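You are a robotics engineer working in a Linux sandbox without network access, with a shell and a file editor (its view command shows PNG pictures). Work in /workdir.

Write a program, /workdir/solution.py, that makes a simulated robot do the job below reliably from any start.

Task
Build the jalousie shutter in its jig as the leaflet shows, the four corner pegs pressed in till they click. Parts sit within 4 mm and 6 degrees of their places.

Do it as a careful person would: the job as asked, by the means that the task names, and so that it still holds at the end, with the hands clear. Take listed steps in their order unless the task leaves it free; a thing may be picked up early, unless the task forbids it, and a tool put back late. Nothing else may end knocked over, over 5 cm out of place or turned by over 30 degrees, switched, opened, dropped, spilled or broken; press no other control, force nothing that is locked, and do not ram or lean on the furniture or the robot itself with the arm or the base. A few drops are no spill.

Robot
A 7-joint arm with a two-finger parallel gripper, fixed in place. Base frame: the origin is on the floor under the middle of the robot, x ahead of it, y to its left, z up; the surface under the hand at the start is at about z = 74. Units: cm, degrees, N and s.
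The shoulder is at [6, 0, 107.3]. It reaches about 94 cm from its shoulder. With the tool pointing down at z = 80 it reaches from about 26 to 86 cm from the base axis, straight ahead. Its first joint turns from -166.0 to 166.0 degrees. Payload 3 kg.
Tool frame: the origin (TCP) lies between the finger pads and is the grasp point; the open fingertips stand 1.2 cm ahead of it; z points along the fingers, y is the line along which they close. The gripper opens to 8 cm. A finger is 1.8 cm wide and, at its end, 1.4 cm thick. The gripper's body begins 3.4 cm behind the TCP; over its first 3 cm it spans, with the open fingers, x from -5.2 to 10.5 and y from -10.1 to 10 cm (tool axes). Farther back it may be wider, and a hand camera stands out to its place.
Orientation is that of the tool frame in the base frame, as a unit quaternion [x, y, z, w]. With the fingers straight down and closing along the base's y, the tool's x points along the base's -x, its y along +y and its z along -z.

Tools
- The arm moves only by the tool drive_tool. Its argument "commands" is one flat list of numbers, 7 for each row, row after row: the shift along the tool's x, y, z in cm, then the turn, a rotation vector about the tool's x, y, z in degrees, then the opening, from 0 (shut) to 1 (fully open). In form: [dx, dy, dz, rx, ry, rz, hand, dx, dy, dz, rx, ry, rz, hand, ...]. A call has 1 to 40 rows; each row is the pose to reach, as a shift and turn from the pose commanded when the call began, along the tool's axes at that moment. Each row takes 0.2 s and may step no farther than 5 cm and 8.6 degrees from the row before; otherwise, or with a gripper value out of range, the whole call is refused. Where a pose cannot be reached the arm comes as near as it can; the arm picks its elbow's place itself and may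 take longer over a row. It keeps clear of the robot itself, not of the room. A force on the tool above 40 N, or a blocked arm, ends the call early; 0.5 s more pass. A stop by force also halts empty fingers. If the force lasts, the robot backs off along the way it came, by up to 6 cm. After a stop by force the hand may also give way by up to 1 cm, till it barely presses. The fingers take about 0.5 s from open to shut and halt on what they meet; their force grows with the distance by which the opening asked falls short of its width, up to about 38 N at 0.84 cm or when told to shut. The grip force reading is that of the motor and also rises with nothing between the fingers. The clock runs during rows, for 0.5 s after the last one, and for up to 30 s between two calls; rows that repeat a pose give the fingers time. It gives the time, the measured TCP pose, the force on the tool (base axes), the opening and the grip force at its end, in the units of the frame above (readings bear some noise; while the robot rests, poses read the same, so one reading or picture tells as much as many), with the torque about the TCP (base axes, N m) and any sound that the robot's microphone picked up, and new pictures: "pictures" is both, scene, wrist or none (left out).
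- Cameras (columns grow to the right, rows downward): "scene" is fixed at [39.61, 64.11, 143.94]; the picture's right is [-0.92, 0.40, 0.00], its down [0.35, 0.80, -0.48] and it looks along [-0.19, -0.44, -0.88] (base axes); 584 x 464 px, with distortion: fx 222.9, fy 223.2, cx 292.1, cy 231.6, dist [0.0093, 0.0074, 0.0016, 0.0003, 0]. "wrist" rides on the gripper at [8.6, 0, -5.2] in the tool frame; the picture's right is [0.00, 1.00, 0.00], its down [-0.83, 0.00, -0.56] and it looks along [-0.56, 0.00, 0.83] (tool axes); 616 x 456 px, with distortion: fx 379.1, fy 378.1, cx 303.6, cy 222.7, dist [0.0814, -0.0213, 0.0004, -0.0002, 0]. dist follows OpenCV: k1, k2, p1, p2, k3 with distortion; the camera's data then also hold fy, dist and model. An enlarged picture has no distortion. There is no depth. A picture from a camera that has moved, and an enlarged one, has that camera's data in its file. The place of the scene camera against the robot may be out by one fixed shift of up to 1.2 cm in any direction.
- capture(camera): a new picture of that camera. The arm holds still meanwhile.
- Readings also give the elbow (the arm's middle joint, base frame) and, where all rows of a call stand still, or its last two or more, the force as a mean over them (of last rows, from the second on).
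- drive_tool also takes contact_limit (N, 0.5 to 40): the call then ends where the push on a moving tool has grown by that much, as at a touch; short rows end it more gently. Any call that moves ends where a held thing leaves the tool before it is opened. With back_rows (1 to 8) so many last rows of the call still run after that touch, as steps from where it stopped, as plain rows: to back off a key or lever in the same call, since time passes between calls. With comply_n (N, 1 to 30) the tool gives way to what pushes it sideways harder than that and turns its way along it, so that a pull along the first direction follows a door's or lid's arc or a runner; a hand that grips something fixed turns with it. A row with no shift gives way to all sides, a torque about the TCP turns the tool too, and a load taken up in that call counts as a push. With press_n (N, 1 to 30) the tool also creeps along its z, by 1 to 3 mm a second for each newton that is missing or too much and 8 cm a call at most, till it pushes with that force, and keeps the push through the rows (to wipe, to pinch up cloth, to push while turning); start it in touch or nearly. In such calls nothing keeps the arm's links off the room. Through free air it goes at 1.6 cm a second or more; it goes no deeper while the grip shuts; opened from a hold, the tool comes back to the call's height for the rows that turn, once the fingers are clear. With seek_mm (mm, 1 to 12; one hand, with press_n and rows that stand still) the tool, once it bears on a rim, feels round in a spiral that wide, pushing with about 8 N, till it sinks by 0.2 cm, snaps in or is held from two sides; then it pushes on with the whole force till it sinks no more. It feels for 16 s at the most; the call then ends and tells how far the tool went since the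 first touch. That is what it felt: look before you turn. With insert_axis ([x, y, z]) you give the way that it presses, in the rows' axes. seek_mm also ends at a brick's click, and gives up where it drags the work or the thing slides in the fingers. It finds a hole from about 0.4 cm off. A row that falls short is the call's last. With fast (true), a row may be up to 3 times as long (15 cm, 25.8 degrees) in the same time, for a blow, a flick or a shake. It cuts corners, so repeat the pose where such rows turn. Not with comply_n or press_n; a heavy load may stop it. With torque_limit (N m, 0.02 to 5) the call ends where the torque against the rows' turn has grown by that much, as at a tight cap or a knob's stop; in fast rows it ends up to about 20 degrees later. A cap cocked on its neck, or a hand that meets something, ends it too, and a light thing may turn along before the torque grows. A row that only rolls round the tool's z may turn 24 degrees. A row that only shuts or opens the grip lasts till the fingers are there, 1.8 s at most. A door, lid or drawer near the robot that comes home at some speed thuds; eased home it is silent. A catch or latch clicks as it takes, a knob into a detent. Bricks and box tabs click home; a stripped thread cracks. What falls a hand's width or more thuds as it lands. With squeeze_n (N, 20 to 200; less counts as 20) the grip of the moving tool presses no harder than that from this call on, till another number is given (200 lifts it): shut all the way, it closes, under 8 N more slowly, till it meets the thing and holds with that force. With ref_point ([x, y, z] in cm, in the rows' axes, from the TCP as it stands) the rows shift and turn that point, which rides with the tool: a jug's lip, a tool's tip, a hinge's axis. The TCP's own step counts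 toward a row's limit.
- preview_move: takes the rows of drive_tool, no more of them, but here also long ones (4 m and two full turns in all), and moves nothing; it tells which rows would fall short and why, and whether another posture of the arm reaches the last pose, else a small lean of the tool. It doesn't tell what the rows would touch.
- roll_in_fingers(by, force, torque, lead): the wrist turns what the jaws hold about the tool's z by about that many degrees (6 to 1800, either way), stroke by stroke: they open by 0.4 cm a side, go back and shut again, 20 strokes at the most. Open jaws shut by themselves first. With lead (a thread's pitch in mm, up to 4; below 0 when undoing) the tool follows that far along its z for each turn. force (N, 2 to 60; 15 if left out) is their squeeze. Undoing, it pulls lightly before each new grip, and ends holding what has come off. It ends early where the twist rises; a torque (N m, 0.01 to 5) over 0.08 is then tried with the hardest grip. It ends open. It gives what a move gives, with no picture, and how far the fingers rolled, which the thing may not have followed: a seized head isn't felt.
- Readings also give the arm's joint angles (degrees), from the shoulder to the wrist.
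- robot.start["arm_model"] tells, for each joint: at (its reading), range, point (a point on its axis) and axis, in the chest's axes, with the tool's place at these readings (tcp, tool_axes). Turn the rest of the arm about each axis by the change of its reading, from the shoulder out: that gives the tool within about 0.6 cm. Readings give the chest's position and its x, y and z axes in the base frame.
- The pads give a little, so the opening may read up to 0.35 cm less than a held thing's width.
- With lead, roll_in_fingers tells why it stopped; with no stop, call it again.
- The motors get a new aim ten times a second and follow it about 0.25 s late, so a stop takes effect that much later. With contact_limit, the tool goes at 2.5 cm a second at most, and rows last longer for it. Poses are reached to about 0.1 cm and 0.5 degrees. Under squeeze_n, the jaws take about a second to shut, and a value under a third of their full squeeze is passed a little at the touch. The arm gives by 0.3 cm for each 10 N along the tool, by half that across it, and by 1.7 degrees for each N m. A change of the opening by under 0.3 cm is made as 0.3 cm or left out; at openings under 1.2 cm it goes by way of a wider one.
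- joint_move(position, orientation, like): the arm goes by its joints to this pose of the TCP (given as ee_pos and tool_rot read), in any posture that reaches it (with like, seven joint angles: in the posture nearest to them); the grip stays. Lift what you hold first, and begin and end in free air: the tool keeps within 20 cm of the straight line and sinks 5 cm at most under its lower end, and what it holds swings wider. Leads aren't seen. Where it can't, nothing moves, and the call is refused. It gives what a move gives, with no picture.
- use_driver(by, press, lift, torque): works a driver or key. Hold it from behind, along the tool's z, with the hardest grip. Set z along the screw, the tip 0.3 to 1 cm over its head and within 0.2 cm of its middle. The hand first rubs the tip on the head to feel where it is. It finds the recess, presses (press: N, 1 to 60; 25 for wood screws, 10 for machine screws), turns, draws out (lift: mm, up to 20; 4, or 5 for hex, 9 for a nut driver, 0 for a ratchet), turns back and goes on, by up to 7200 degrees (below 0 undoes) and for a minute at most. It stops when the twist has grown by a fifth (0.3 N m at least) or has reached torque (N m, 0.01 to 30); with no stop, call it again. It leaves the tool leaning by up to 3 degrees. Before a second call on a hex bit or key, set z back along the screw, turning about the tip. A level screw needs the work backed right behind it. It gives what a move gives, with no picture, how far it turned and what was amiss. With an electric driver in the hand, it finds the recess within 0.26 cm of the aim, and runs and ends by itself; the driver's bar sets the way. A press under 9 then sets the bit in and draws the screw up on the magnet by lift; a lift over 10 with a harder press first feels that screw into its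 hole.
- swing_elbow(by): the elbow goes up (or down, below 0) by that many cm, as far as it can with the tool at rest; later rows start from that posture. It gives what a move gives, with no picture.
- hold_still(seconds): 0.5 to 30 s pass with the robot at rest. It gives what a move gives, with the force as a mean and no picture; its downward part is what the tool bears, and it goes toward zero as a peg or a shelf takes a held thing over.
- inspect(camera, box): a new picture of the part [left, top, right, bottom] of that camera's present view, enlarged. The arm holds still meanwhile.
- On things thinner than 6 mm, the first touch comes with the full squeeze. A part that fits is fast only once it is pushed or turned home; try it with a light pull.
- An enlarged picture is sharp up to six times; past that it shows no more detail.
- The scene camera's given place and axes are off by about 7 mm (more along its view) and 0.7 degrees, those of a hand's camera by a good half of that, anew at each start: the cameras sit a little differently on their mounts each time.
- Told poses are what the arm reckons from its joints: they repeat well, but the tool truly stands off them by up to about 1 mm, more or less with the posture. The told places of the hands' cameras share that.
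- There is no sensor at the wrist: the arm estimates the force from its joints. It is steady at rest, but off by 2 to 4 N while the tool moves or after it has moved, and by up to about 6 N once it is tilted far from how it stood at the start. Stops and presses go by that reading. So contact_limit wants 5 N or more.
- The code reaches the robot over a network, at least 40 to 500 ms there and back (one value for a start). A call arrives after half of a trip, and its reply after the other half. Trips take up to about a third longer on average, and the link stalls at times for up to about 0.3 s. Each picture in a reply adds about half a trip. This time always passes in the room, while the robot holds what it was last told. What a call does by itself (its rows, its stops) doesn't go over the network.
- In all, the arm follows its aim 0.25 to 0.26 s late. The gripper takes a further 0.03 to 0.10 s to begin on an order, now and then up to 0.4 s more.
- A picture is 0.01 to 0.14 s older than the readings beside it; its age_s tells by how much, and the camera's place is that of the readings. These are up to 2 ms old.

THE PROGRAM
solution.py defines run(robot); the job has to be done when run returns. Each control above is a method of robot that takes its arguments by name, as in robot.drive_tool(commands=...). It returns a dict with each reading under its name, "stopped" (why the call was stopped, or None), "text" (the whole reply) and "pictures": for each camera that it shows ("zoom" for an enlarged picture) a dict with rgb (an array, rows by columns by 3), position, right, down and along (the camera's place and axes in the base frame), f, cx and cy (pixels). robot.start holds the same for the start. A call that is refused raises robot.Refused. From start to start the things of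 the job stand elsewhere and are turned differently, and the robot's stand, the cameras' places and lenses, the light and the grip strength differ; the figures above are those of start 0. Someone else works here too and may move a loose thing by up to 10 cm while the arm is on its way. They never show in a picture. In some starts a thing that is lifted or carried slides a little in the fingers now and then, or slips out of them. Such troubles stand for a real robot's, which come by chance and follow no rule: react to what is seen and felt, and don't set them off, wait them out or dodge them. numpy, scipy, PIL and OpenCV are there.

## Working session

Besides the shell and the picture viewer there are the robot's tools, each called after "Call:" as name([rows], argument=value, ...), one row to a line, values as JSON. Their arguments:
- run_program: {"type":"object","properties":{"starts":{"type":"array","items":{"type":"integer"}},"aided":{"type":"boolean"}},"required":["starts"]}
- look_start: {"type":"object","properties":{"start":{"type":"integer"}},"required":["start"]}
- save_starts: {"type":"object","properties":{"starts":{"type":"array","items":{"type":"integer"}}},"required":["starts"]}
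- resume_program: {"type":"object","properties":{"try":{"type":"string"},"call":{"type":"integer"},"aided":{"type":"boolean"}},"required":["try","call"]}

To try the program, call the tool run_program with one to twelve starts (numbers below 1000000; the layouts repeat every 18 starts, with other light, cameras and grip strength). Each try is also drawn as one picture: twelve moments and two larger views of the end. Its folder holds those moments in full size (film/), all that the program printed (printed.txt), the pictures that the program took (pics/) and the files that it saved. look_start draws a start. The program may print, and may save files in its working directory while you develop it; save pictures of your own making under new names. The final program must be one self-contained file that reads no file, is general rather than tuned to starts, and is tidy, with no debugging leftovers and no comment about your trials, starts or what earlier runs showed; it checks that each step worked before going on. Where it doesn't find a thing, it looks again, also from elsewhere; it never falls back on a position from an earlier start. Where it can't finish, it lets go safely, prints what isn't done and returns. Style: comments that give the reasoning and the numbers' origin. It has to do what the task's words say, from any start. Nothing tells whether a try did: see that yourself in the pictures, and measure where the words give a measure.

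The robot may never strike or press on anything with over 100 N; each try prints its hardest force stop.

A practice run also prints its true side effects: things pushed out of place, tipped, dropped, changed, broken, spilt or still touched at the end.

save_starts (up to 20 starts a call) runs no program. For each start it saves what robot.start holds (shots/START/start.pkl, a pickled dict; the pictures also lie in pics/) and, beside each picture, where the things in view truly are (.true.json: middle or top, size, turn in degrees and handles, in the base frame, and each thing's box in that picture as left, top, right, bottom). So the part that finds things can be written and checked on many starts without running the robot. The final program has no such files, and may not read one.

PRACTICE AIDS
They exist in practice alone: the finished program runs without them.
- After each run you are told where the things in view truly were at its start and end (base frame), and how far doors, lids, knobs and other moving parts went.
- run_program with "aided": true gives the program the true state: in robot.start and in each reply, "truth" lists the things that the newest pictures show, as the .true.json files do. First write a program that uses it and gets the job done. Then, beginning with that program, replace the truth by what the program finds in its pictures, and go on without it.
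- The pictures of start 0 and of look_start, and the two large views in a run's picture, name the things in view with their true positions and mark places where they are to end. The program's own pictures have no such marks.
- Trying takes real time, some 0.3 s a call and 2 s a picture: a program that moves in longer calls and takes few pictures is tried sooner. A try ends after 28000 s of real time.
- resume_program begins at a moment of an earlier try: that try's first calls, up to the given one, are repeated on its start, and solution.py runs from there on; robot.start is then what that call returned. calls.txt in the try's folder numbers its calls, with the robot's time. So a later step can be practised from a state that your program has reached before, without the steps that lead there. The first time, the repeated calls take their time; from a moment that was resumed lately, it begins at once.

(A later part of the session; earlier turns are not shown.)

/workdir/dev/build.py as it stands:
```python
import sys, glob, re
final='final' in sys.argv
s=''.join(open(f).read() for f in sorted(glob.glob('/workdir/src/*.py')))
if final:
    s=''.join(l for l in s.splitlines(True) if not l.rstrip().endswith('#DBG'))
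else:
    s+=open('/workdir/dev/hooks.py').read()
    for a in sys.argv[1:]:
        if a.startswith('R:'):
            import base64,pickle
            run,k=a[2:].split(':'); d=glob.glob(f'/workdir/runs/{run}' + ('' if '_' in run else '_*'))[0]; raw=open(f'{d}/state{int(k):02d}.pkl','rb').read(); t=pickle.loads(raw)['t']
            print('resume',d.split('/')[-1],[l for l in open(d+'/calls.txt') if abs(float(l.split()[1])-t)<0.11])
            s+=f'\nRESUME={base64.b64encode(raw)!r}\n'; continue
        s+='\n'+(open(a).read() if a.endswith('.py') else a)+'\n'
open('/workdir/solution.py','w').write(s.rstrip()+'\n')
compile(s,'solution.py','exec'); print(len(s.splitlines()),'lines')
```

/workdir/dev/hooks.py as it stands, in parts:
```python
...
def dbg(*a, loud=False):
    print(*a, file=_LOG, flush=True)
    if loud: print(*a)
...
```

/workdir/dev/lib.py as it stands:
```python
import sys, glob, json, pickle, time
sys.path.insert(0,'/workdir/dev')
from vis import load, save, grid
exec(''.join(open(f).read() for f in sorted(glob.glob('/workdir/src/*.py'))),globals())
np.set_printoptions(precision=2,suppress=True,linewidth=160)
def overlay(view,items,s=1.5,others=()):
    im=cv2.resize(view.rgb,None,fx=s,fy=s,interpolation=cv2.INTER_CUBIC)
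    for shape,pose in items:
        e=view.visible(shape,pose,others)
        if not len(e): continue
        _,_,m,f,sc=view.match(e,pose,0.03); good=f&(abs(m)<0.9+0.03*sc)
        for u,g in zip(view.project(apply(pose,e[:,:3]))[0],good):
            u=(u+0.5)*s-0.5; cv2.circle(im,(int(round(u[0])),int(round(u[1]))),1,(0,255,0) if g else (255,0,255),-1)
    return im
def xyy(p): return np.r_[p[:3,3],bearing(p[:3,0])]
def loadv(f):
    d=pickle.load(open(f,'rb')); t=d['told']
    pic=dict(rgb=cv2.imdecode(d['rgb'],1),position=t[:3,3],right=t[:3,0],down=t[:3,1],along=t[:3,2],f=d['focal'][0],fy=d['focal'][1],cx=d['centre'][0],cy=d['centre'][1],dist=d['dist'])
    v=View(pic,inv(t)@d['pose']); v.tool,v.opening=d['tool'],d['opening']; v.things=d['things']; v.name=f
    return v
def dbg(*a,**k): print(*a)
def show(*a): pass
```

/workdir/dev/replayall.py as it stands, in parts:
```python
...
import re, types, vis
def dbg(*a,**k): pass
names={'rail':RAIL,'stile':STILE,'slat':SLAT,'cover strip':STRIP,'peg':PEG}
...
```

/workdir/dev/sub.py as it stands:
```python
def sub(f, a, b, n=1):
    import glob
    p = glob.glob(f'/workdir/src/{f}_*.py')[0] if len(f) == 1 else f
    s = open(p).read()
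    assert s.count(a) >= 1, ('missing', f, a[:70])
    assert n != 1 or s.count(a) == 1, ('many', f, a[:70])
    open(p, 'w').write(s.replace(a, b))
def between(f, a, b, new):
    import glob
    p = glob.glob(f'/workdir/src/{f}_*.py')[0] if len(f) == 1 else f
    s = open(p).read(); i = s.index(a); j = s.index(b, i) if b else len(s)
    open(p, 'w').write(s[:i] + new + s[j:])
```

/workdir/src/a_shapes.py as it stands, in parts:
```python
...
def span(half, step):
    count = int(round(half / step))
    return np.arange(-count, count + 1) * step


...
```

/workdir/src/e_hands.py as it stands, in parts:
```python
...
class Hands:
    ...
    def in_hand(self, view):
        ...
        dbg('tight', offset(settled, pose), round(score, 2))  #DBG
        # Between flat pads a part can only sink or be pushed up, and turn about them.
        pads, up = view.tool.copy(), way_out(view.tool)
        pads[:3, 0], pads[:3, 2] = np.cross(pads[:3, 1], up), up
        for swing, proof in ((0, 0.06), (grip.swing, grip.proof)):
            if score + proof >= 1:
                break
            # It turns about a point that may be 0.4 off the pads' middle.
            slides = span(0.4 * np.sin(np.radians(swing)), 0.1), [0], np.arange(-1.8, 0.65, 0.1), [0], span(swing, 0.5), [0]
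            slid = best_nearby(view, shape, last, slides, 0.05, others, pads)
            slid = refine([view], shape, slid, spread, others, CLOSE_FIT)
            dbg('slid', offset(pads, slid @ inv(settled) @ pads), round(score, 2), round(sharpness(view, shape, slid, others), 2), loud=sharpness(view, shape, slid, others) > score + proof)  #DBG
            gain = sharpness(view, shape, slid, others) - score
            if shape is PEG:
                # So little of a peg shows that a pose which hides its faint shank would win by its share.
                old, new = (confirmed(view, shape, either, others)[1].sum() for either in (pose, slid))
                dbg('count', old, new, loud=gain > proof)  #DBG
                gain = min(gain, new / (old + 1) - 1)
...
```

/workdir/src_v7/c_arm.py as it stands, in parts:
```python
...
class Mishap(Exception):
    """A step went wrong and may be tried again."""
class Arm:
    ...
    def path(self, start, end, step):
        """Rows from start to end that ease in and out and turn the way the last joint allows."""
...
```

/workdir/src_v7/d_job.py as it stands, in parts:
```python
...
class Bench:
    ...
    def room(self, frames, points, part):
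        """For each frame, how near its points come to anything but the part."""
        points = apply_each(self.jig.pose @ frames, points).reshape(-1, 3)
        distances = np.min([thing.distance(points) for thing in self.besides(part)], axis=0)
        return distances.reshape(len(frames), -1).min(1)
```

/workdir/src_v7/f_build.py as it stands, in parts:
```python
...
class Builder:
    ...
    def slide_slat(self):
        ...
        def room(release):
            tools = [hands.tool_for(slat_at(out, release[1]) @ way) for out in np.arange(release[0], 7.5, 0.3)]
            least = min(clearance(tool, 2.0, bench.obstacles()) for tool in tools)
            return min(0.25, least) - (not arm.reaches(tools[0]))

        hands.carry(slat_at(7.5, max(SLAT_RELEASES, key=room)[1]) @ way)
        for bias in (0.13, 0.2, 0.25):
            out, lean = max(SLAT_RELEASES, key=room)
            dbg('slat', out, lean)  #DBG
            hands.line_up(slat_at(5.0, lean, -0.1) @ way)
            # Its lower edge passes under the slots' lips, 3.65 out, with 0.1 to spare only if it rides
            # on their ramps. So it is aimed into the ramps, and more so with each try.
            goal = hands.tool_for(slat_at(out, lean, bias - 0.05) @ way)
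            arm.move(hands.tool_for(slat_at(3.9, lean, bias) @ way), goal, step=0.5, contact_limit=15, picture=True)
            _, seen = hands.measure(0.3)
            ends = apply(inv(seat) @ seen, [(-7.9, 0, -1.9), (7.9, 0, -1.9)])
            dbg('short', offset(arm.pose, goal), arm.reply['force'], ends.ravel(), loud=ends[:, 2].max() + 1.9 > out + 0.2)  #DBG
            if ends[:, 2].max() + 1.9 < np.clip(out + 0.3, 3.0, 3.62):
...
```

```bash
cd /workdir/dev && sed -i 's/^def dbg(\*a,\*\*k): pass$/import lib; lib.dbg=lambda *a,**k: None/' replayall.py && python3 replayall.py '04[345]_*' 'rail,stile,cover strip,peg' 0.25 | tail -20
```

```text
475
```

```bash
cd /workdir && python3 - <<'E'
import sys; sys.path.insert(0,'/workdir/dev')
from sub import *
sub('e','''            slides = span(0.4 * np.sin(np.radians(swing)), 0.1), [0], np.arange(-1.8, 0.65, 0.1), [0], span(swing, 0.5), [0]
''','''            along = span(0.4 * np.sin(np.radians(swing)), 0.1)
            slides = along, [0], np.arange(-1.8, 0.65, 0.1), [0], span(swing, 0.5), [0]
''')
sub('f','''            dbg('slat', out, lean)  #DBG
''','''            dbg('slat', out, lean, room((out, lean)), loud=room((out, lean)) < 0.1)  #DBG
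            if room((out, lean)) < -0.3:
                raise Mishap('the hand has no room to bring in the slat as it now sits in the fingers')
''')
E
python3 dev/lint.py; python3 dev/build.py R:045_start109:12
```

```text
unused def run
undefined set()
long 0 of 1864
resume 045_start109 ['141 433.3 s drive_tool\n']
1984 lines
```

Call:
resume_program(try="045_start109", call=141)

```text
start 109: the program ran to its end; ended at 704 s after 108 calls; force stops 0; side effects: none; picture: runs/046_start109/film.png
truly, at the start (base frame, cm): short blue rail middle [49.0, 21.2, 75.9], turned 35.0 degrees; slotted blue stile middle [22.7, 68.3, 75.9], turned 51.0 degrees; dark blue cover strip middle [16.4, 80.8, 74.5], turned 45.0 degrees; short blue rail middle [58.6, 27.2, 75.9], turned 40.0 degrees; slotted blue stile middle [16.7, 72.4, 75.9], turned 46.0 degrees; dark blue cover strip middle [5.9, 83.8, 74.5], turned 52.0 degrees; white slat middle [65.2, 38.8, 76.7], turned -45.0 degrees; white slat middle [66.9, 37.1, 76.7], turned -45.0 degrees; white slat middle [68.6, 35.4, 76.7], turned -45.0 degrees; white slat middle [70.3, 33.7, 76.7], turned -45.0 degrees; white slat middle [72.0, 32.0, 76.7], turned -45.0 degrees; white slat middle [73.7, 30.3, 76.7], turned -45.0 degrees; white slat middle [75.4, 28.7, 76.7], turned -45.0 degrees; white slat middle [77.1, 27.0, 76.7], turned -45.0 degrees; white slat middle [78.8, 25.3, 76.7], turned -45.0 degrees; corner peg middle [22.8, 53.6, 77.3], turned -52.0 degrees
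truly, at the end (base frame, cm): short blue rail middle [51.9, 44.4, 76.8], turned -45.0 degrees; slotted blue stile middle [35.0, 49.1, 76.8], turned -45.0 degrees; dark blue cover strip middle [47.1, 61.3, 79.2], turned 135.0 degrees; short blue rail middle [30.2, 66.0, 76.8], turned -45.0 degrees; slotted blue stile middle [47.1, 61.2, 76.8], turned -45.0 degrees; dark blue cover strip middle [35.0, 49.1, 79.2], turned 135.0 degrees; white slat middle [33.4, 62.8, 76.9], turned -45.0 degrees; white slat middle [35.3, 60.9, 76.9], turned -45.0 degrees; white slat middle [37.2, 59.0, 76.9], turned -45.0 degrees; white slat middle [39.1, 57.1, 76.9], turned -45.0 degrees; white slat middle [41.0, 55.2, 76.9], turned -45.0 degrees; white slat middle [42.9, 53.2, 76.9], turned -45.0 degrees; white slat middle [44.9, 51.4, 76.9], turned -45.0 degrees; white slat middle [46.8, 49.5, 76.9], turned -45.0 degrees; white slat middle [48.7, 47.5, 76.9], turned -45.0 degrees; corner peg middle [45.8, 38.3, 78.1], turned -91.0 degrees
slat 3.45 26 0.04050938308588181
slid [-0.02 -0.03 -0.3  -0.02  2.2   0.07] 0.9 1.0
slid [ 0.02 -0.04  0.2   0.   -0.01  0.  ] 0.62 0.98
count 30 42
last [0.99, 1.0, 0.99, 0.85, 0.99, 0.99, 0.98, 0.98, 0.98, 0.99, 0.99, 0.98, 0.99, 0.98, 0.98, 0.0, 0.0, 1.0, 0.83]
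The shutter is built and its four pegs are home.
end 704.1 10
```

```bash
cd /workdir && python3 dev/build.py R:045_start104:16
```

```text
resume 045_start104 ['194 596.9 s drive_tool\n']
1984 lines
```

Call:
resume_program(try="045_start104", call=194)

```text
start 104: the program ran to its end; ended at 720 s after 55 calls; force stops 0; side effects: none; picture: runs/047_start104/film.png
truly, at the start (base frame, cm): short blue rail middle [44.2, 25.4, 75.9], turned 53.0 degrees; slotted blue stile middle [22.0, 68.7, 75.9], turned 46.0 degrees; dark blue cover strip middle [15.5, 80.0, 74.5], turned 40.0 degrees; short blue rail middle [59.1, 30.3, 75.9], turned 69.0 degrees; slotted blue stile middle [17.3, 72.1, 75.9], turned 44.0 degrees; dark blue cover strip middle [6.8, 80.7, 74.5], turned 43.0 degrees; white slat middle [67.4, 45.1, 76.7], turned -45.0 degrees; white slat middle [69.1, 43.4, 76.7], turned -45.0 degrees; white slat middle [70.8, 41.7, 76.7], turned -45.0 degrees; white slat middle [72.4, 40.0, 76.7], turned -45.0 degrees; white slat middle [74.1, 38.2, 76.7], turned -45.0 degrees; white slat middle [75.8, 36.5, 76.7], turned -45.0 degrees; white slat middle [77.5, 34.8, 76.7], turned -45.0 degrees; white slat middle [79.2, 33.1, 76.7], turned -45.0 degrees; white slat middle [80.9, 31.4, 76.7], turned -45.0 degrees; corner peg middle [22.7, 44.9, 77.3], turned -20.0 degrees
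truly, at the end (base frame, cm): short blue rail middle [30.2, 66.0, 76.8], turned -45.0 degrees; slotted blue stile middle [34.9, 49.1, 76.8], turned -45.0 degrees; dark blue cover strip middle [47.2, 61.3, 79.2], turned 135.0 degrees; short blue rail middle [51.9, 44.4, 76.8], turned 135.0 degrees; slotted blue stile middle [47.1, 61.2, 76.8], turned -45.0 degrees; dark blue cover strip middle [35.0, 49.1, 79.2], turned 135.0 degrees; white slat middle [33.4, 62.8, 76.9], turned -45.0 degrees; white slat middle [35.3, 60.9, 76.9], turned -45.0 degrees; white slat middle [37.2, 59.0, 76.9], turned -45.0 degrees; white slat middle [39.1, 57.1, 76.9], turned -45.0 degrees; white slat middle [41.0, 55.1, 76.9], turned -45.0 degrees; white slat middle [42.9, 53.3, 76.9], turned -45.0 degrees; white slat middle [44.8, 51.3, 76.9], turned -45.0 degrees; white slat middle [46.8, 49.5, 76.9], turned -45.0 degrees; white slat middle [48.7, 47.6, 76.9], turned -45.0 degrees; corner peg middle [45.7, 38.3, 78.1], turned -55.0 degrees
slid [  0.12  -0.02   0.41   0.01 -15.     0.  ] 0.66 0.97
count 33 32
slid [ 0.01 -0.01  0.18  0.01  0.   -0.  ] 0.64 0.7
count 32 35
last [0.91, 0.97, 0.94, 0.94, 0.97, 0.98, 0.98, 0.98, 0.98, 0.93, 0.9, 0.87, 0.76, 0.88, 0.97, 0.0, 0.0, 1.0, 0.96]
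The shutter is built and its four pegs are home.
end 720.1 4
```

```bash
cd /workdir && cp -r src src_v8 && python3 dev/build.py
```

```text
1982 lines
```

Call:
run_program(starts=[129,131,133,134,135,136,137])

```text
start 129: the program ran to its end; ended at 719 s after 263 calls; force stops 0; side effects: none; picture: runs/048_start129/film.png
truly, at the start (base frame, cm): short blue rail middle [49.0, 20.6, 75.9], turned 46.0 degrees; slotted blue stile middle [22.7, 68.1, 75.9], turned 51.0 degrees; dark blue cover strip middle [11.8, 76.9, 74.5], turned 46.0 degrees; short blue rail middle [55.2, 26.9, 75.9], turned 45.0 degrees; slotted blue stile middle [20.4, 77.1, 75.9], turned 44.0 degrees; dark blue cover strip middle [4.9, 83.6, 74.5], turned 56.0 degrees; white slat middle [61.1, 37.3, 76.7], turned -7.0 degrees; white slat middle [63.5, 37.0, 76.7], turned -7.0 degrees; white slat middle [65.9, 36.7, 76.7], turned -7.0 degrees; white slat middle [68.3, 36.4, 76.7], turned -7.0 degrees; white slat middle [70.6, 36.1, 76.7], turned -7.0 degrees; white slat middle [73.0, 35.8, 76.7], turned -7.0 degrees; white slat middle [75.4, 35.5, 76.7], turned -7.0 degrees; white slat middle [77.8, 35.2, 76.7], turned -7.0 degrees; white slat middle [80.2, 34.9, 76.7], turned -7.0 degrees; corner peg middle [19.5, 55.5, 77.3], turned -45.0 degrees
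truly, at the end (base frame, cm): short blue rail middle [51.9, 44.4, 76.8], turned -45.0 degrees; slotted blue stile middle [35.0, 49.1, 76.8], turned -45.0 degrees; dark blue cover strip middle [47.1, 61.3, 79.2], turned 135.0 degrees; short blue rail middle [30.3, 66.0, 76.8], turned -45.0 degrees; slotted blue stile middle [47.1, 61.2, 76.8], turned -45.0 degrees; dark blue cover strip middle [35.0, 49.1, 79.2], turned 135.0 degrees; white slat middle [33.5, 62.8, 76.9], turned -45.0 degrees; white slat middle [35.4, 60.9, 76.9], turned -45.0 degrees; white slat middle [37.3, 59.0, 76.9], turned -45.0 degrees; white slat middle [39.2, 57.1, 76.9], turned -45.0 degrees; white slat middle [41.1, 55.2, 76.9], turned -45.0 degrees; white slat middle [43.1, 53.4, 76.9], turned -45.0 degrees; white slat middle [44.9, 51.4, 76.9], turned -45.0 degrees; white slat middle [46.9, 49.5, 76.9], turned -45.0 degrees; white slat middle [48.7, 47.5, 76.9], turned -45.0 degrees; corner peg middle [45.8, 38.3, 78.1], turned -90.0 degrees
Looking again, as a rail slipped out of the fingers.
MISHAP t 89.3 pic 14 at [ 32.47 -18.78   7.99   0.65]
slid [-0.01  0.01 -1.65  0.03 -0.05 -0.16] 0.17 1.0
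slid [ 0.09  0.02 -1.67  0.06 15.6  -0.17] 0.53 0.89
slid [-0.01  0.01  0.27  0.02 -0.66 -0.13] 0.83 0.96
slid [ 0.    0.01  0.17  0.01 -0.36 -0.13] 0.84 0.95
short [ 0.08 -0.02  0.15  0.17  0.48 -0.11] [2.6, -1.3, 4.6] [-7.83 -0.02  1.54  7.97 -0.02  1.66]
plan slat 7.6 grasp [-4.    0.    1.45] lean (array([  0., -16.,   0.]), np.float64(-0.0)) (np.float64(0.6), 0.2)
slat 3.45 26 0.08530834517222852
down True [-0.06  0.03 -0.14 -0.01  0.6  -0.02] [1.4, -0.1, 0.0] [0.18, 0.29, -0.07]
peg 1.27 [0.3, -0.9, 1.5]
wiggle [ 0.06  0.03  1.25 -0.18  0.34  0.03]
last [0.94, 0.92, 0.98, 0.51, 0.97, 0.97, 0.98, 0.83, 0.88, 0.77, 0.62, 0.54, 0.53, 0.92, 0.99, 0.0, 0.0, 0.89, 0.92]
The shutter is built and its four pegs are home.
end 719.2 36

start 131: the program ran to its end; ended at 742 s after 256 calls; force stops 0; side effects: none; picture: runs/048_start131/film.png
truly, at the start (base frame, cm): short blue rail middle [46.8, 20.4, 75.9], turned 49.0 degrees; slotted blue stile middle [25.3, 72.3, 75.9], turned 46.0 degrees; dark blue cover strip middle [17.4, 80.7, 74.5], turned 41.0 degrees; short blue rail middle [59.5, 21.4, 75.9], turned 56.0 degrees; slotted blue stile middle [20.4, 75.2, 75.9], turned 44.0 degrees; dark blue cover strip middle [5.2, 83.9, 74.5], turned 47.0 degrees; white slat middle [63.7, 37.9, 76.7], turned -30.0 degrees; white slat middle [65.8, 36.7, 76.7], turned -30.0 degrees; white slat middle [67.9, 35.6, 76.7], turned -30.0 degrees; white slat middle [69.9, 34.4, 76.7], turned -30.0 degrees; white slat middle [72.0, 33.2, 76.7], turned -30.0 degrees; white slat middle [74.1, 32.0, 76.7], turned -30.0 degrees; white slat middle [76.2, 30.8, 76.7], turned -30.0 degrees; white slat middle [78.3, 29.6, 76.7], turned -30.0 degrees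; white slat middle [80.4, 28.5, 76.7], turned -30.0 degrees; corner peg middle [28.1, 41.9, 77.3], turned -50.0 degrees
truly, at the end (base frame, cm): short blue rail middle [51.9, 44.4, 76.8], turned -45.0 degrees; slotted blue stile middle [34.9, 49.1, 76.8], turned -45.0 degrees; dark blue cover strip middle [47.1, 61.3, 79.2], turned 135.0 degrees; short blue rail middle [30.1, 66.0, 76.8], turned 135.0 degrees; slotted blue stile middle [47.1, 61.2, 76.8], turned -45.0 degrees; dark blue cover strip middle [34.9, 49.1, 79.2], turned 135.0 degrees; white slat middle [33.3, 62.8, 76.9], turned -45.0 degrees; white slat middle [35.3, 60.9, 76.9], turned -45.0 degrees; white slat middle [37.2, 59.0, 76.9], turned -45.0 degrees; white slat middle [39.1, 57.1, 76.9], turned -45.0 degrees; white slat middle [41.0, 55.2, 76.9], turned -45.0 degrees; white slat middle [42.9, 53.3, 76.9], turned -45.0 degrees; white slat middle [44.8, 51.4, 76.9], turned -45.0 degrees; white slat middle [46.7, 49.5, 76.9], turned -45.0 degrees; white slat middle [48.7, 47.6, 76.9], turned -45.0 degrees; corner peg middle [36.2, 72.1, 78.1], turned -51.0 degrees
slat 3.45 26 0.03551988292273345
last [0.82, 0.95, 1.0, 0.75, 1.0, 0.98, 0.98, 0.98, 0.99, 0.98, 0.99, 1.0, 0.95, 0.97, 1.0, 0.0, 0.0, 1.0, 0.98]
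The shutter is built and its four pegs are home.
end 741.8 36

start 133: the program ran to its end; ended at 722 s after 251 calls; force stops 0; side effects: none; picture: runs/048_start133/film.png
truly, at the start (base frame, cm): short blue rail middle [48.9, 22.9, 75.9], turned 43.0 degrees; slotted blue stile middle [24.7, 69.3, 75.9], turned 40.0 degrees; dark blue cover strip middle [14.3, 79.1, 74.5], turned 45.0 degrees; short blue rail middle [60.9, 24.8, 75.9], turned 50.0 degrees; slotted blue stile middle [15.8, 73.1, 75.9], turned 47.0 degrees; dark blue cover strip middle [8.6, 82.0, 74.5], turned 47.0 degrees; white slat middle [64.8, 44.6, 76.7], turned -58.0 degrees; white slat middle [66.1, 42.6, 76.7], turned -58.0 degrees; white slat middle [67.3, 40.5, 76.7], turned -58.0 degrees; white slat middle [68.6, 38.5, 76.7], turned -58.0 degrees; white slat middle [69.9, 36.4, 76.7], turned -58.0 degrees; white slat middle [71.1, 34.4, 76.7], turned -58.0 degrees; white slat middle [72.4, 32.4, 76.7], turned -58.0 degrees; white slat middle [73.7, 30.3, 76.7], turned -58.0 degrees; white slat middle [75.0, 28.3, 76.7], turned -58.0 degrees; corner peg middle [21.3, 49.3, 77.3], turned -33.0 degrees
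truly, at the end (base frame, cm): short blue rail middle [30.2, 66.0, 76.8], turned -45.0 degrees; slotted blue stile middle [35.0, 49.0, 76.8], turned -45.0 degrees; dark blue cover strip middle [47.1, 61.3, 79.2], turned 135.0 degrees; short blue rail middle [51.9, 44.3, 76.8], turned -45.0 degrees; slotted blue stile middle [47.1, 61.3, 76.8], turned -45.0 degrees; dark blue cover strip middle [35.0, 49.0, 79.2], turned 135.0 degrees; white slat middle [33.4, 62.9, 76.9], turned -45.0 degrees; white slat middle [35.3, 60.9, 76.9], turned -45.0 degrees; white slat middle [37.3, 59.1, 76.9], turned -45.0 degrees; white slat middle [39.1, 57.1, 76.9], turned -45.0 degrees; white slat middle [41.0, 55.2, 76.9], turned -45.0 degrees; white slat middle [43.0, 53.3, 76.9], turned -45.0 degrees; white slat middle [44.9, 51.4, 76.9], turned -45.0 degrees; white slat middle [46.8, 49.5, 76.9], turned -45.0 degrees; white slat middle [48.7, 47.6, 76.9], turned -45.0 degrees; corner peg middle [45.8, 38.2, 78.1], turned -40.0 degrees
slat 3.45 26 0.07333465869287759
down False [ 0.09 -0.36 -0.05 -0.15  0.25  0.11] [-0.8, -2.0, 1.2] [0.36, -0.27, -0.05]
down False [-0.06 -0.02 -0.16 -0.18  0.56  0.07] [-1.2, -2.1, 5.5] [0.54, -0.23, 0.03]
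down False [-0.12 -0.04 -0.08  0.03  0.34 -0.16] [0.0, -1.7, 5.8] [0.26, -0.43, -0.23]
last [0.99, 0.96, 1.0, 0.89, 0.99, 0.97, 0.98, 0.98, 0.98, 1.0, 0.99, 0.99, 0.99, 0.99, 1.0, 0.96, 0.91, 1.0, 0.96]
The shutter is built and its four pegs are home.
end 721.7 31

start 134: the program ran to its end; ended at 686 s after 251 calls; force stops 0; side effects: none; picture: runs/048_start134/film.png
truly, at the start (base frame, cm): short blue rail middle [49.5, 18.8, 75.9], turned 48.0 degrees; slotted blue stile middle [26.4, 72.3, 75.9], turned 39.0 degrees; dark blue cover strip middle [16.8, 82.2, 74.5], turned 44.0 degrees; short blue rail middle [61.6, 21.7, 75.9], turned 46.0 degrees; slotted blue stile middle [16.4, 74.0, 75.9], turned 44.0 degrees; dark blue cover strip middle [8.3, 82.6, 74.5], turned 46.0 degrees; white slat middle [60.6, 43.7, 76.7], turned -44.0 degrees; white slat middle [62.3, 42.0, 76.7], turned -44.0 degrees; white slat middle [64.1, 40.3, 76.7], turned -44.0 degrees; white slat middle [65.8, 38.7, 76.7], turned -44.0 degrees; white slat middle [67.5, 37.0, 76.7], turned -44.0 degrees; white slat middle [69.2, 35.3, 76.7], turned -44.0 degrees; white slat middle [70.9, 33.6, 76.7], turned -44.0 degrees; white slat middle [72.6, 32.0, 76.7], turned -44.0 degrees; white slat middle [74.4, 30.3, 76.7], turned -44.0 degrees; corner peg middle [17.6, 51.0, 77.3], turned -39.0 degrees
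truly, at the end (base frame, cm): short blue rail middle [30.2, 66.0, 76.8], turned -45.0 degrees; slotted blue stile middle [34.9, 49.0, 76.8], turned -45.0 degrees; dark blue cover strip middle [47.1, 61.3, 79.2], turned 135.0 degrees; short blue rail middle [51.8, 44.3, 76.8], turned -45.0 degrees; slotted blue stile middle [47.1, 61.3, 76.8], turned -45.0 degrees; dark blue cover strip middle [34.9, 49.1, 79.2], turned 135.0 degrees; white slat middle [33.3, 62.8, 76.9], turned -45.0 degrees; white slat middle [35.2, 60.9, 76.9], turned -45.0 degrees; white slat middle [37.2, 59.0, 76.9], turned -45.0 degrees; white slat middle [39.0, 57.0, 76.9], turned -45.0 degrees; white slat middle [41.0, 55.2, 76.9], turned -45.0 degrees; white slat middle [42.9, 53.3, 76.9], turned -45.0 degrees; white slat middle [44.9, 51.4, 76.9], turned -45.0 degrees; white slat middle [46.8, 49.5, 76.9], turned -45.0 degrees; white slat middle [48.6, 47.5, 76.9], turned -45.0 degrees; corner peg middle [45.8, 38.2, 78.1], turned -89.0 degrees
Looking again, as the stile is no longer where it was.
MISHAP t 156.4 pic 32 at [-30.69  -4.16   7.    89.32]
slid [ 0.02 -0.01  0.11 -0.    0.03 -0.05] 0.8 1.0
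last [0.95, 0.8, 0.96, 0.8, 0.98, 0.98, 0.97, 0.98, 0.99, 0.98, 1.0, 0.99, 0.98, 0.99, 0.99, 0.85, 0.0, 1.0, 0.96]
The shutter is built and its four pegs are home.
end 685.7 33

start 135: the program ran to its end; ended at 710 s after 251 calls; force stops 0; side effects: none; picture: runs/048_start135/film.png
truly, at the start (base frame, cm): short blue rail middle [43.3, 26.2, 75.9], turned 59.0 degrees; slotted blue stile middle [23.1, 70.9, 75.9], turned 47.0 degrees; dark blue cover strip middle [11.7, 76.9, 74.5], turned 46.0 degrees; short blue rail middle [62.1, 22.3, 75.9], turned 35.0 degrees; slotted blue stile middle [15.5, 72.4, 75.9], turned 48.0 degrees; dark blue cover strip middle [7.1, 81.2, 74.5], turned 39.0 degrees; white slat middle [62.7, 46.5, 76.7], turned -32.0 degrees; white slat middle [64.7, 45.3, 76.7], turned -32.0 degrees; white slat middle [66.8, 44.0, 76.7], turned -32.0 degrees; white slat middle [68.8, 42.7, 76.7], turned -32.0 degrees; white slat middle [70.9, 41.5, 76.7], turned -32.0 degrees; white slat middle [72.9, 40.2, 76.7], turned -32.0 degrees; white slat middle [74.9, 39.0, 76.7], turned -32.0 degrees; white slat middle [77.0, 37.7, 76.7], turned -32.0 degrees; white slat middle [79.0, 36.4, 76.7], turned -32.0 degrees; corner peg middle [24.4, 44.4, 77.3], turned -20.0 degrees
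truly, at the end (base frame, cm): short blue rail middle [51.9, 44.3, 76.8], turned -45.0 degrees; slotted blue stile middle [35.0, 49.0, 76.8], turned -45.0 degrees; dark blue cover strip middle [47.1, 61.2, 79.2], turned 135.0 degrees; short blue rail middle [30.2, 66.0, 76.8], turned -45.0 degrees; slotted blue stile middle [47.1, 61.3, 76.8], turned -45.0 degrees; dark blue cover strip middle [35.0, 49.0, 79.2], turned 135.0 degrees; white slat middle [33.4, 62.8, 76.9], turned -45.0 degrees; white slat middle [35.3, 60.9, 76.9], turned -45.0 degrees; white slat middle [37.3, 59.0, 76.9], turned -45.0 degrees; white slat middle [39.1, 57.1, 76.9], turned -45.0 degrees; white slat middle [41.1, 55.2, 76.9], turned -45.0 degrees; white slat middle [43.0, 53.3, 76.9], turned -45.0 degrees; white slat middle [44.8, 51.3, 76.9], turned -45.0 degrees; white slat middle [46.8, 49.5, 76.9], turned -45.0 degrees; white slat middle [48.7, 47.6, 76.9], turned -45.0 degrees; corner peg middle [45.8, 38.2, 78.1], turned -42.0 degrees
last [0.99, 0.9, 0.9, 0.96, 0.99, 0.99, 0.98, 0.98, 0.98, 0.99, 1.0, 0.98, 0.98, 0.98, 1.0, 0.0, 0.0, 0.97, 0.98]
The shutter is built and its four pegs are home.
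end 710.1 33

start 136: the program ran to its end; ended at 828 s after 259 calls; force stops 0; side effects: none; picture: runs/048_start136/film.png
truly, at the start (base frame, cm): short blue rail middle [45.7, 25.9, 75.9], turned 41.0 degrees; slotted blue stile middle [24.9, 69.6, 75.9], turned 48.0 degrees; dark blue cover strip middle [14.9, 79.3, 74.5], turned 42.0 degrees; short blue rail middle [56.6, 24.7, 75.9], turned 43.0 degrees; slotted blue stile middle [18.3, 72.0, 75.9], turned 42.0 degrees; dark blue cover strip middle [4.3, 83.9, 74.5], turned 54.0 degrees; white slat middle [61.6, 36.2, 76.7], turned -30.0 degrees; white slat middle [63.7, 35.0, 76.7], turned -30.0 degrees; white slat middle [65.7, 33.8, 76.7], turned -30.0 degrees; white slat middle [67.8, 32.7, 76.7], turned -30.0 degrees; white slat middle [69.9, 31.5, 76.7], turned -30.0 degrees; white slat middle [72.0, 30.3, 76.7], turned -30.0 degrees; white slat middle [74.1, 29.1, 76.7], turned -30.0 degrees; white slat middle [76.1, 27.9, 76.7], turned -30.0 degrees; white slat middle [78.2, 26.7, 76.7], turned -30.0 degrees; corner peg middle [22.1, 48.5, 77.3], turned -44.0 degrees
truly, at the end (base frame, cm): short blue rail middle [30.2, 65.9, 76.8], turned -45.0 degrees; slotted blue stile middle [34.9, 49.0, 76.8], turned -45.0 degrees; dark blue cover strip middle [47.1, 61.3, 79.2], turned 135.0 degrees; short blue rail middle [51.8, 44.3, 76.8], turned -45.0 degrees; slotted blue stile middle [47.1, 61.2, 76.8], turned -45.0 degrees; dark blue cover strip middle [34.9, 49.0, 79.2], turned 135.0 degrees; white slat middle [33.3, 62.7, 76.9], turned -45.0 degrees; white slat middle [35.3, 60.8, 76.9], turned -45.0 degrees; white slat middle [37.1, 58.9, 76.9], turned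 -45.0 degrees; white slat middle [39.1, 57.0, 76.9], turned -45.0 degrees; white slat middle [40.9, 55.0, 76.9], turned -45.0 degrees; white slat middle [43.0, 53.3, 76.9], turned -45.0 degrees; white slat middle [44.8, 51.3, 76.9], turned -45.0 degrees; white slat middle [46.8, 49.4, 76.9], turned -45.0 degrees; white slat middle [48.7, 47.5, 76.9], turned -45.0 degrees; corner peg middle [45.8, 38.2, 78.1], turned -88.0 degrees
slat 3.45 26 0.09296731323711649
Looking again, as a cover strip slipped out of the fingers.
MISHAP t 579.7 pic 132 at [-32.58 -12.65   9.94 -63.78]
Looking again, as the peg is no longer where it was.
MISHAP t 637.0 pic 143 at [ -0.82 -17.96   7.04 -44.  ]
last [0.94, 0.96, 0.98, 0.81, 0.98, 0.98, 0.98, 0.98, 0.98, 0.99, 0.98, 0.98, 0.98, 0.99, 1.0, 0.85, 0.0, 0.98, 1.0]
The shutter is built and its four pegs are home.
end 827.3 35

start 137: the program ran to its end; ended at 736 s after 259 calls; force stops 0; side effects: none; picture: runs/048_start137/film.png
truly, at the start (base frame, cm): short blue rail middle [51.9, 16.1, 75.9], turned 41.0 degrees; slotted blue stile middle [20.7, 68.0, 75.9], turned 50.0 degrees; dark blue cover strip middle [11.6, 77.2, 74.5], turned 45.0 degrees; short blue rail middle [57.5, 19.3, 75.9], turned 42.0 degrees; slotted blue stile middle [18.9, 76.2, 75.9], turned 47.0 degrees; dark blue cover strip middle [5.1, 82.2, 74.5], turned 41.0 degrees; white slat middle [65.8, 41.7, 76.7], turned -68.0 degrees; white slat middle [66.7, 39.5, 76.7], turned -68.0 degrees; white slat middle [67.6, 37.3, 76.7], turned -68.0 degrees; white slat middle [68.5, 35.1, 76.7], turned -68.0 degrees; white slat middle [69.4, 32.8, 76.7], turned -68.0 degrees; white slat middle [70.3, 30.6, 76.7], turned -68.0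 degrees; white slat middle [71.3, 28.4, 76.7], turned -68.0 degrees; white slat middle [72.2, 26.2, 76.7], turned -68.0 degrees; white slat middle [73.1, 23.9, 76.7], turned -68.0 degrees; corner peg middle [16.1, 51.0, 77.3], turned -28.0 degrees
truly, at the end (base frame, cm): short blue rail middle [51.9, 44.4, 76.8], turned -45.0 degrees; slotted blue stile middle [35.0, 49.0, 76.8], turned -45.0 degrees; dark blue cover strip middle [47.1, 61.3, 79.2], turned 135.0 degrees; short blue rail middle [30.2, 66.0, 76.8], turned -45.0 degrees; slotted blue stile middle [47.1, 61.3, 76.8], turned -45.0 degrees; dark blue cover strip middle [35.0, 49.1, 79.2], turned 135.0 degrees; white slat middle [33.3, 62.8, 76.9], turned -45.0 degrees; white slat middle [35.3, 60.9, 76.9], turned -45.0 degrees; white slat middle [37.3, 59.0, 76.9], turned -45.0 degrees; white slat middle [39.1, 57.0, 76.9], turned -45.0 degrees; white slat middle [41.1, 55.2, 76.9], turned -45.0 degrees; white slat middle [43.0, 53.3, 76.9], turned -45.0 degrees; white slat middle [44.9, 51.4, 76.9], turned -45.0 degrees; white slat middle [46.8, 49.5, 76.9], turned -45.0 degrees; white slat middle [48.7, 47.5, 76.9], turned -45.0 degrees; corner peg middle [45.8, 38.3, 78.1], turned -46.0 degrees
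slid [ 0.02  0.02  0.21 -0.1   0.23  0.24] 0.76 0.87
slid [-0.    0.02 -0.25 -0.12  4.03  0.24] 0.87 0.99
Looking again, as a slat slipped out of the fingers.
MISHAP t 386.3 pic 95 at [  39.58    0.6     8.92 -112.86]
hunt slat 0.91 [  40.18    2.39    1.75   -0.09    0.09 -112.48]
plan slat 15.2 grasp [ 2.   -0.    1.25] lean (array([ 0.,  0., -0.]), np.float64(180.0)) (np.float64(0.6), 0.2)
slat 3.45 26 0.07743805517272628
last [0.96, 0.91, 0.94, 0.88, 0.97, 0.97, 0.98, 0.99, 0.98, 0.95, 0.97, 0.93, 0.82, 0.96, 0.99, 0.0, 0.0, 0.97, 0.82]
The shutter is built and its four pegs are home.
end 735.9 37
```

```bash
cd /workdir && ls runs/048_start129 | grep -v "^o[0-9]" | tr '\n' ' '; ls runs/048_start129/film; grep -n "peg\|touch\|press \|wiggle\|seek" runs/048_start129/log.txt | grep -v "^.*  t=" | cut -c1-170 | tail -40
```

```text
calls.txt film film.png log.txt pics printed.txt solution.py state00.pkl state01.pkl state02.pkl state03.pkl state04.pkl state05.pkl state06.pkl state07.pkl state08.pkl state09.pkl state10.pkl state11.pkl state12.pkl state13.pkl state14.pkl state15.pkl state16.pkl state17.pkl state18.pkl state19.pkl 00_0s.png
01_41s.png
02_74s.png
03_106s.png
04_143s.png
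05_188s.png
06_237s.png
07_298s.png
08_373s.png
09_494s.png
10_611s.png
11_719s.png
600:=== step 15 peg 554.4 state 16
601:plan peg 3.8 grasp [0.  0.  0.8] lean (array([-0., -0.,  0.]), np.float64(-45.00000000000002)) (0.8, 0.8)
604:track peg [ 0.03 -0.03  0.    0.   -0.   -0.  ] 0.36
627:peg 0.17 [-0.2, -1.0, 3.1]
632:peg in [-0.   -0.03  0.19  0.04  0.25  0.01]
638:touch 1.9296375206215413 [0.6, 1.2, -0.3]
640:press 22 [-0.11 -0.07 -0.01  0.23 -0.36 -0.34] [-1.8, -6.3, 21.1] True
643:peg check [-0.   -0.   -0.03  0.   -0.    0.  ] 0.75 True
644:  [ o152_peg ]
645:=== step 16 peg 592.3 state 17
646:plan peg 0.3 grasp [0.  0.  0.8] lean (array([-0., -0.,  0.]), np.float64(-30.00000000000003)) (0.8, 0.8)
649:track peg [ 0.07 -0.04 -0.01  0.   -0.    0.03] 0.84
676:peg 0.18 [0.3, 2.8, 4.0]
681:peg in [ 0.05 -0.09  0.18 -0.17 -0.09  0.18]
687:touch 1.8679442340858599 [0.8, 1.0, 0.2]
689:press 22 [-0.1  -0.05  0.1  -0.15 -0.47 -0.42] [-3.1, -5.4, 22.8] True
692:peg check [ 0.    0.   -0.06 -0.    0.    0.  ] 0.82 True
693:  [ o161_peg ]
694:=== step 17 peg 630.0 state 18
695:plan peg 0.1 grasp [0.  0.  0.8] lean (array([-0., -0.,  0.]), np.float64(-30.00000000000003)) (0.8, 0.8)
698:track peg [ 0.04 -0.03 -0.01  0.   -0.    0.03] 0.74
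726:peg 1.27 [0.3, -0.9, 1.5]
728:wiggle [ 0.06  0.03  1.25 -0.18  0.34  0.03]
733:peg in [-0.01 -0.03  1.24 -0.36 -0.03  0.05]
751:peg 0.17 [-0.2, 0.1, 1.9]
756:peg in [ 0.03  0.02  0.15  0.07 -0.04 -0.07]
762:touch 1.9709267366020924 [0.5, 0.0, -1.3]
764:press 22 [-0.    0.03 -0.04  0.13  0.13  0.39] [-0.9, -4.6, 21.2] True
767:peg check [ 0.    0.01 -0.12 -0.    0.   -0.  ] 0.84 True
768:  [ o176_peg ]
769:=== step 18 peg 679.5 state 19
770:plan peg 0.2 grasp [0.  0.  0.8] lean (array([-0., -0.,  0.]), np.float64(-15.000000000000002)) (0.8, 0.8)
773:track peg [ 0.06 -0.02 -0.03  0.   -0.   -0.  ] 0.66
794:peg 0.11 [0.0, 0.0, 1.9]
799:peg in [ 0.   -0.04  0.04 -0.08  0.    0.28]
805:touch 1.9149032276963174 [-0.2, 0.7, 1.1]
807:press 22 [-0.06 -0.04  0.06  0.28 -0.25 -0.14] [-4.7, -5.2, 23.2] True
810:peg check [-0.   -0.01 -0.04  0.   -0.    0.  ] 0.92 True
811:  [ o185_peg ]
```

View /workdir/runs/048_start129/film.png

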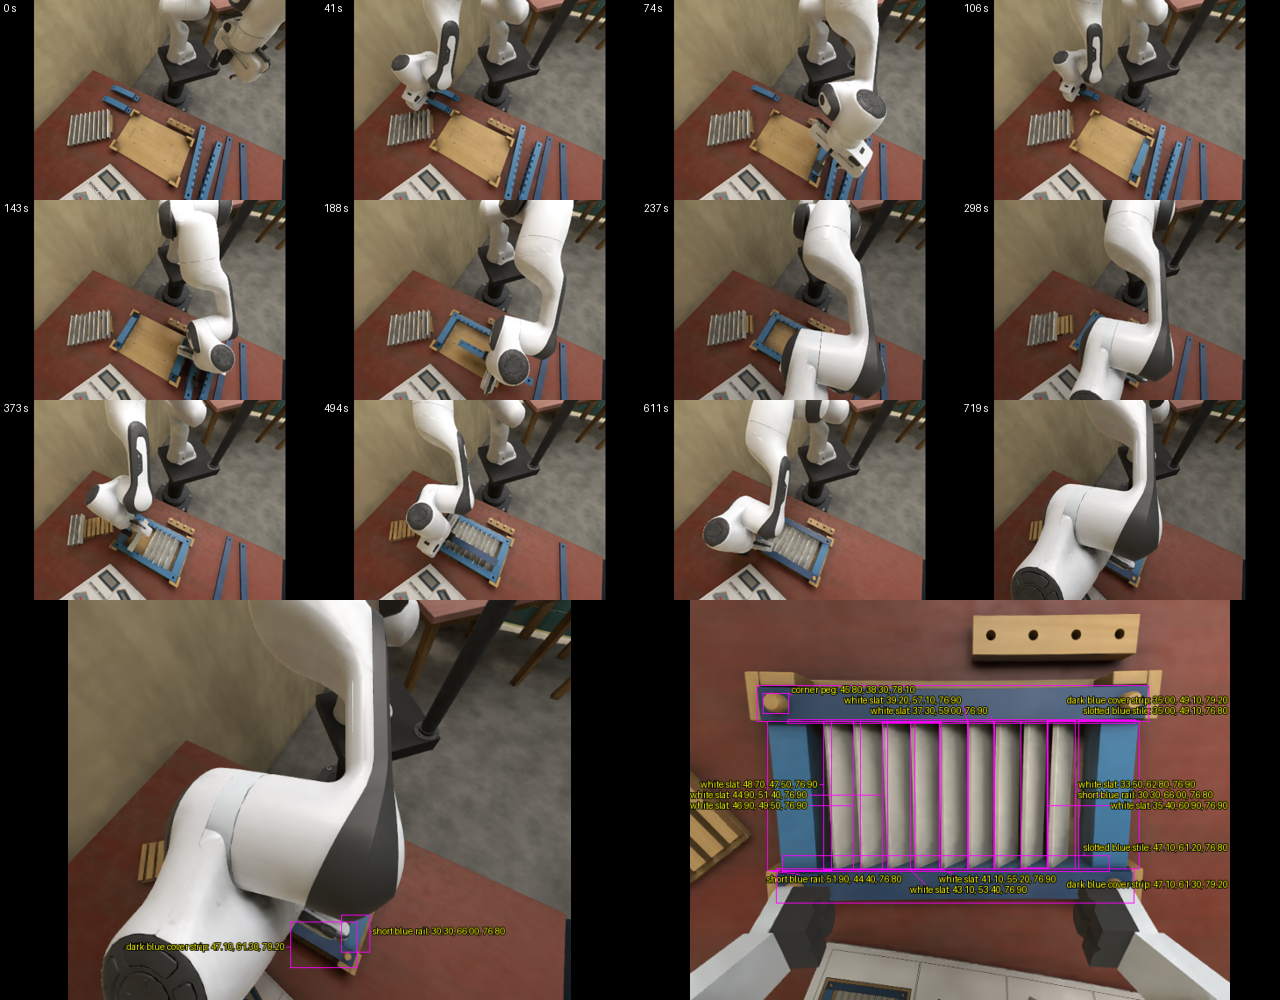

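```bash
cd /workdir && for r in 021 023 043 044 045 048; do for d in runs/${r}_*; do grep -H -A1 "Looking again" $d/printed.txt | grep -v "^--" | sed 's/runs\///; s/\/printed.txt//; s/Looking again, as //' | paste - - | awk '{gsub(/[0-9]+_start[0-9]+-/,""); print}' | cut -c1-170; done; done | grep -v "^043" | head -50; echo; cat runs/043_*/printed.txt | grep "slipped" | sort | uniq -c
```

```text
023_start10:a rail slipped out of the fingers.	MISHAP t 98.1 pic 15 at [ 31.2   -9.72  10.28 -15.42]
023_start11:a rail slipped out of the fingers.	MISHAP t 102.8 pic 14 at [ 37.75 -20.12   8.17  -3.93]
023_start6:the fingers did not get round the peg.	MISHAP t 705.1 pic 158 at [ 13.04 -13.85   7.49  -4.17]
023_start6:the fingers did not get round the peg.	MISHAP t 724.7 pic 160 at [ 13.04 -13.85   7.57  -4.17]
023_start6:the fingers did not get round the peg.	MISHAP t 744.3 pic 162 at [ 13.09 -13.84   7.43  -4.02]
023_start6:the fingers did not get round the peg.	MISHAP t 764.1 pic 164 at [ 13.04 -13.9    7.4   -4.27]
023_start6:the fingers did not get round the peg.	MISHAP t 783.8 pic 166 at [ 13.07 -13.88   7.28  -4.17]
023_start6:the fingers did not get round the peg.	MISHAP t 803.6 pic 168 at [ 13.01 -13.91   7.44  -4.27]
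023_start6:the fingers did not get round the peg.	MISHAP t 823.2 pic 170 at [ 12.99 -13.9    7.49  -4.27]
023_start6:the fingers did not get round the peg.	MISHAP t 842.9 pic 172 at [ 13.02 -13.86   7.45  -3.91]
023_start6:the fingers did not get round the peg.	MISHAP t 862.6 pic 174 at [ 13.02 -13.87   7.38  -4.02]
023_start6:the fingers did not get round the peg.	MISHAP t 882.4 pic 176 at [ 13.02 -13.84   7.48  -4.02]
023_start6:the fingers did not get round the peg.	MISHAP t 902.2 pic 178 at [ 13.02 -13.85   7.35  -4.12]
044_start15:a stile slipped out of the fingers.	MISHAP t 170.6 pic 33 at [-18.82  -5.68   9.79  71.08]
044_start15:the stile had fallen over and had to be turned.	MISHAP t 228.1 pic 48 at [ -1.3   -3.45  10.41 -20.11]
044_start15:the fingers did not get round the cover strip.	MISHAP t 579.0 pic 144 at [-36.24  -8.92   8.09 -92.22]
044_start17:a rail slipped out of the fingers.	MISHAP t 107.6 pic 17 at [ 14.91  -2.71   9.07 -90.41]
044_start17:the rail is no longer where it was.	MISHAP t 115.0 pic 19 at [  11.71   -3.11    7.01 -104.73]
044_start17:the peg is no longer where it was.	MISHAP t 649.8 pic 162 at [ -1.13 -18.38   7.19 -28.49]
044_start17:the peg is no longer where it was.	MISHAP t 700.4 pic 174 at [  2.85 -19.38   7.07 -43.05]
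044_start20:a stile slipped out of the fingers.	MISHAP t 163.1 pic 32 at [-30.07  -3.82   9.05  88.13]
044_start20:the stile had fallen over and had to be turned.	MISHAP t 217.0 pic 47 at [  1.18   3.12   9.78 -20.85]
045_start103:the slat does not go into its slots.	MISHAP t 468.5 pic 137 at [ 14.71  -2.93   8.71 -88.6 ]
045_start104:the peg does not click home.	MISHAP t 734.6 pic 165 at [ 17.6    6.32  12.57 -45.  ]
045_start104:the peg does not go into its hole.	MISHAP t 821.1 pic 191 at [ 15.34   8.28   9.33 -45.1 ]
045_start104:the peg does not go into its hole.	MISHAP t 913.6 pic 219 at [ 15.22   8.05   9.32 -60.15]
045_start104:the fingers could not get at the peg.	MISHAP t 1059.5 pic 243 at [  5.25   4.95  23.48 -29.92]
045_start104:the fingers could not get at the peg.	MISHAP t 1197.5 pic 265 at [  5.28   4.95  23.45 -30.18]
045_start104:the fingers could not get at the peg.	MISHAP t 1220.5 pic 269 at [ 18.34   1.23  23.41 -52.11]
045_start104:the fingers could not get at the peg.	MISHAP t 1245.0 pic 273 at [ 18.38   1.33  23.46 -52.09]
045_start104:the fingers could not get at the peg.	MISHAP t 1386.6 pic 295 at [  5.22   4.98  23.37 -29.92]
045_start104:the fingers could not get at the peg.	MISHAP t 1409.1 pic 299 at [ 18.44   1.3   23.42 -52.23]
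045_start104:the fingers could not get at the peg.	MISHAP t 1547.5 pic 321 at [  5.28   4.96  23.47 -30.2 ]
045_start104:the fingers could not get at the peg.	MISHAP t 1683.5 pic 343 at [  5.28   4.97  23.5  -30.2 ]
045_start109:the slat does not go into its slots.	MISHAP t 472.7 pic 134 at [ 14.67  -2.02   8.6  -89.6 ]
048_start129:a rail slipped out of the fingers.	MISHAP t 89.3 pic 14 at [ 32.47 -18.78   7.99   0.65]
048_start134:the stile is no longer where it was.	MISHAP t 156.4 pic 32 at [-30.69  -4.16   7.    89.32]
048_start136:a cover strip slipped out of the fingers.	MISHAP t 579.7 pic 132 at [-32.58 -12.65   9.94 -63.78]
048_start136:the peg is no longer where it was.	MISHAP t 637.0 pic 143 at [ -0.82 -17.96   7.04 -44.  ]
048_start137:a slat slipped out of the fingers.	MISHAP t 386.3 pic 95 at [  39.58    0.6     8.92 -112.86]

      1 Looking again, as a cover strip slipped out of the fingers.
      1 Looking again, as a stile slipped out of the fingers.
```

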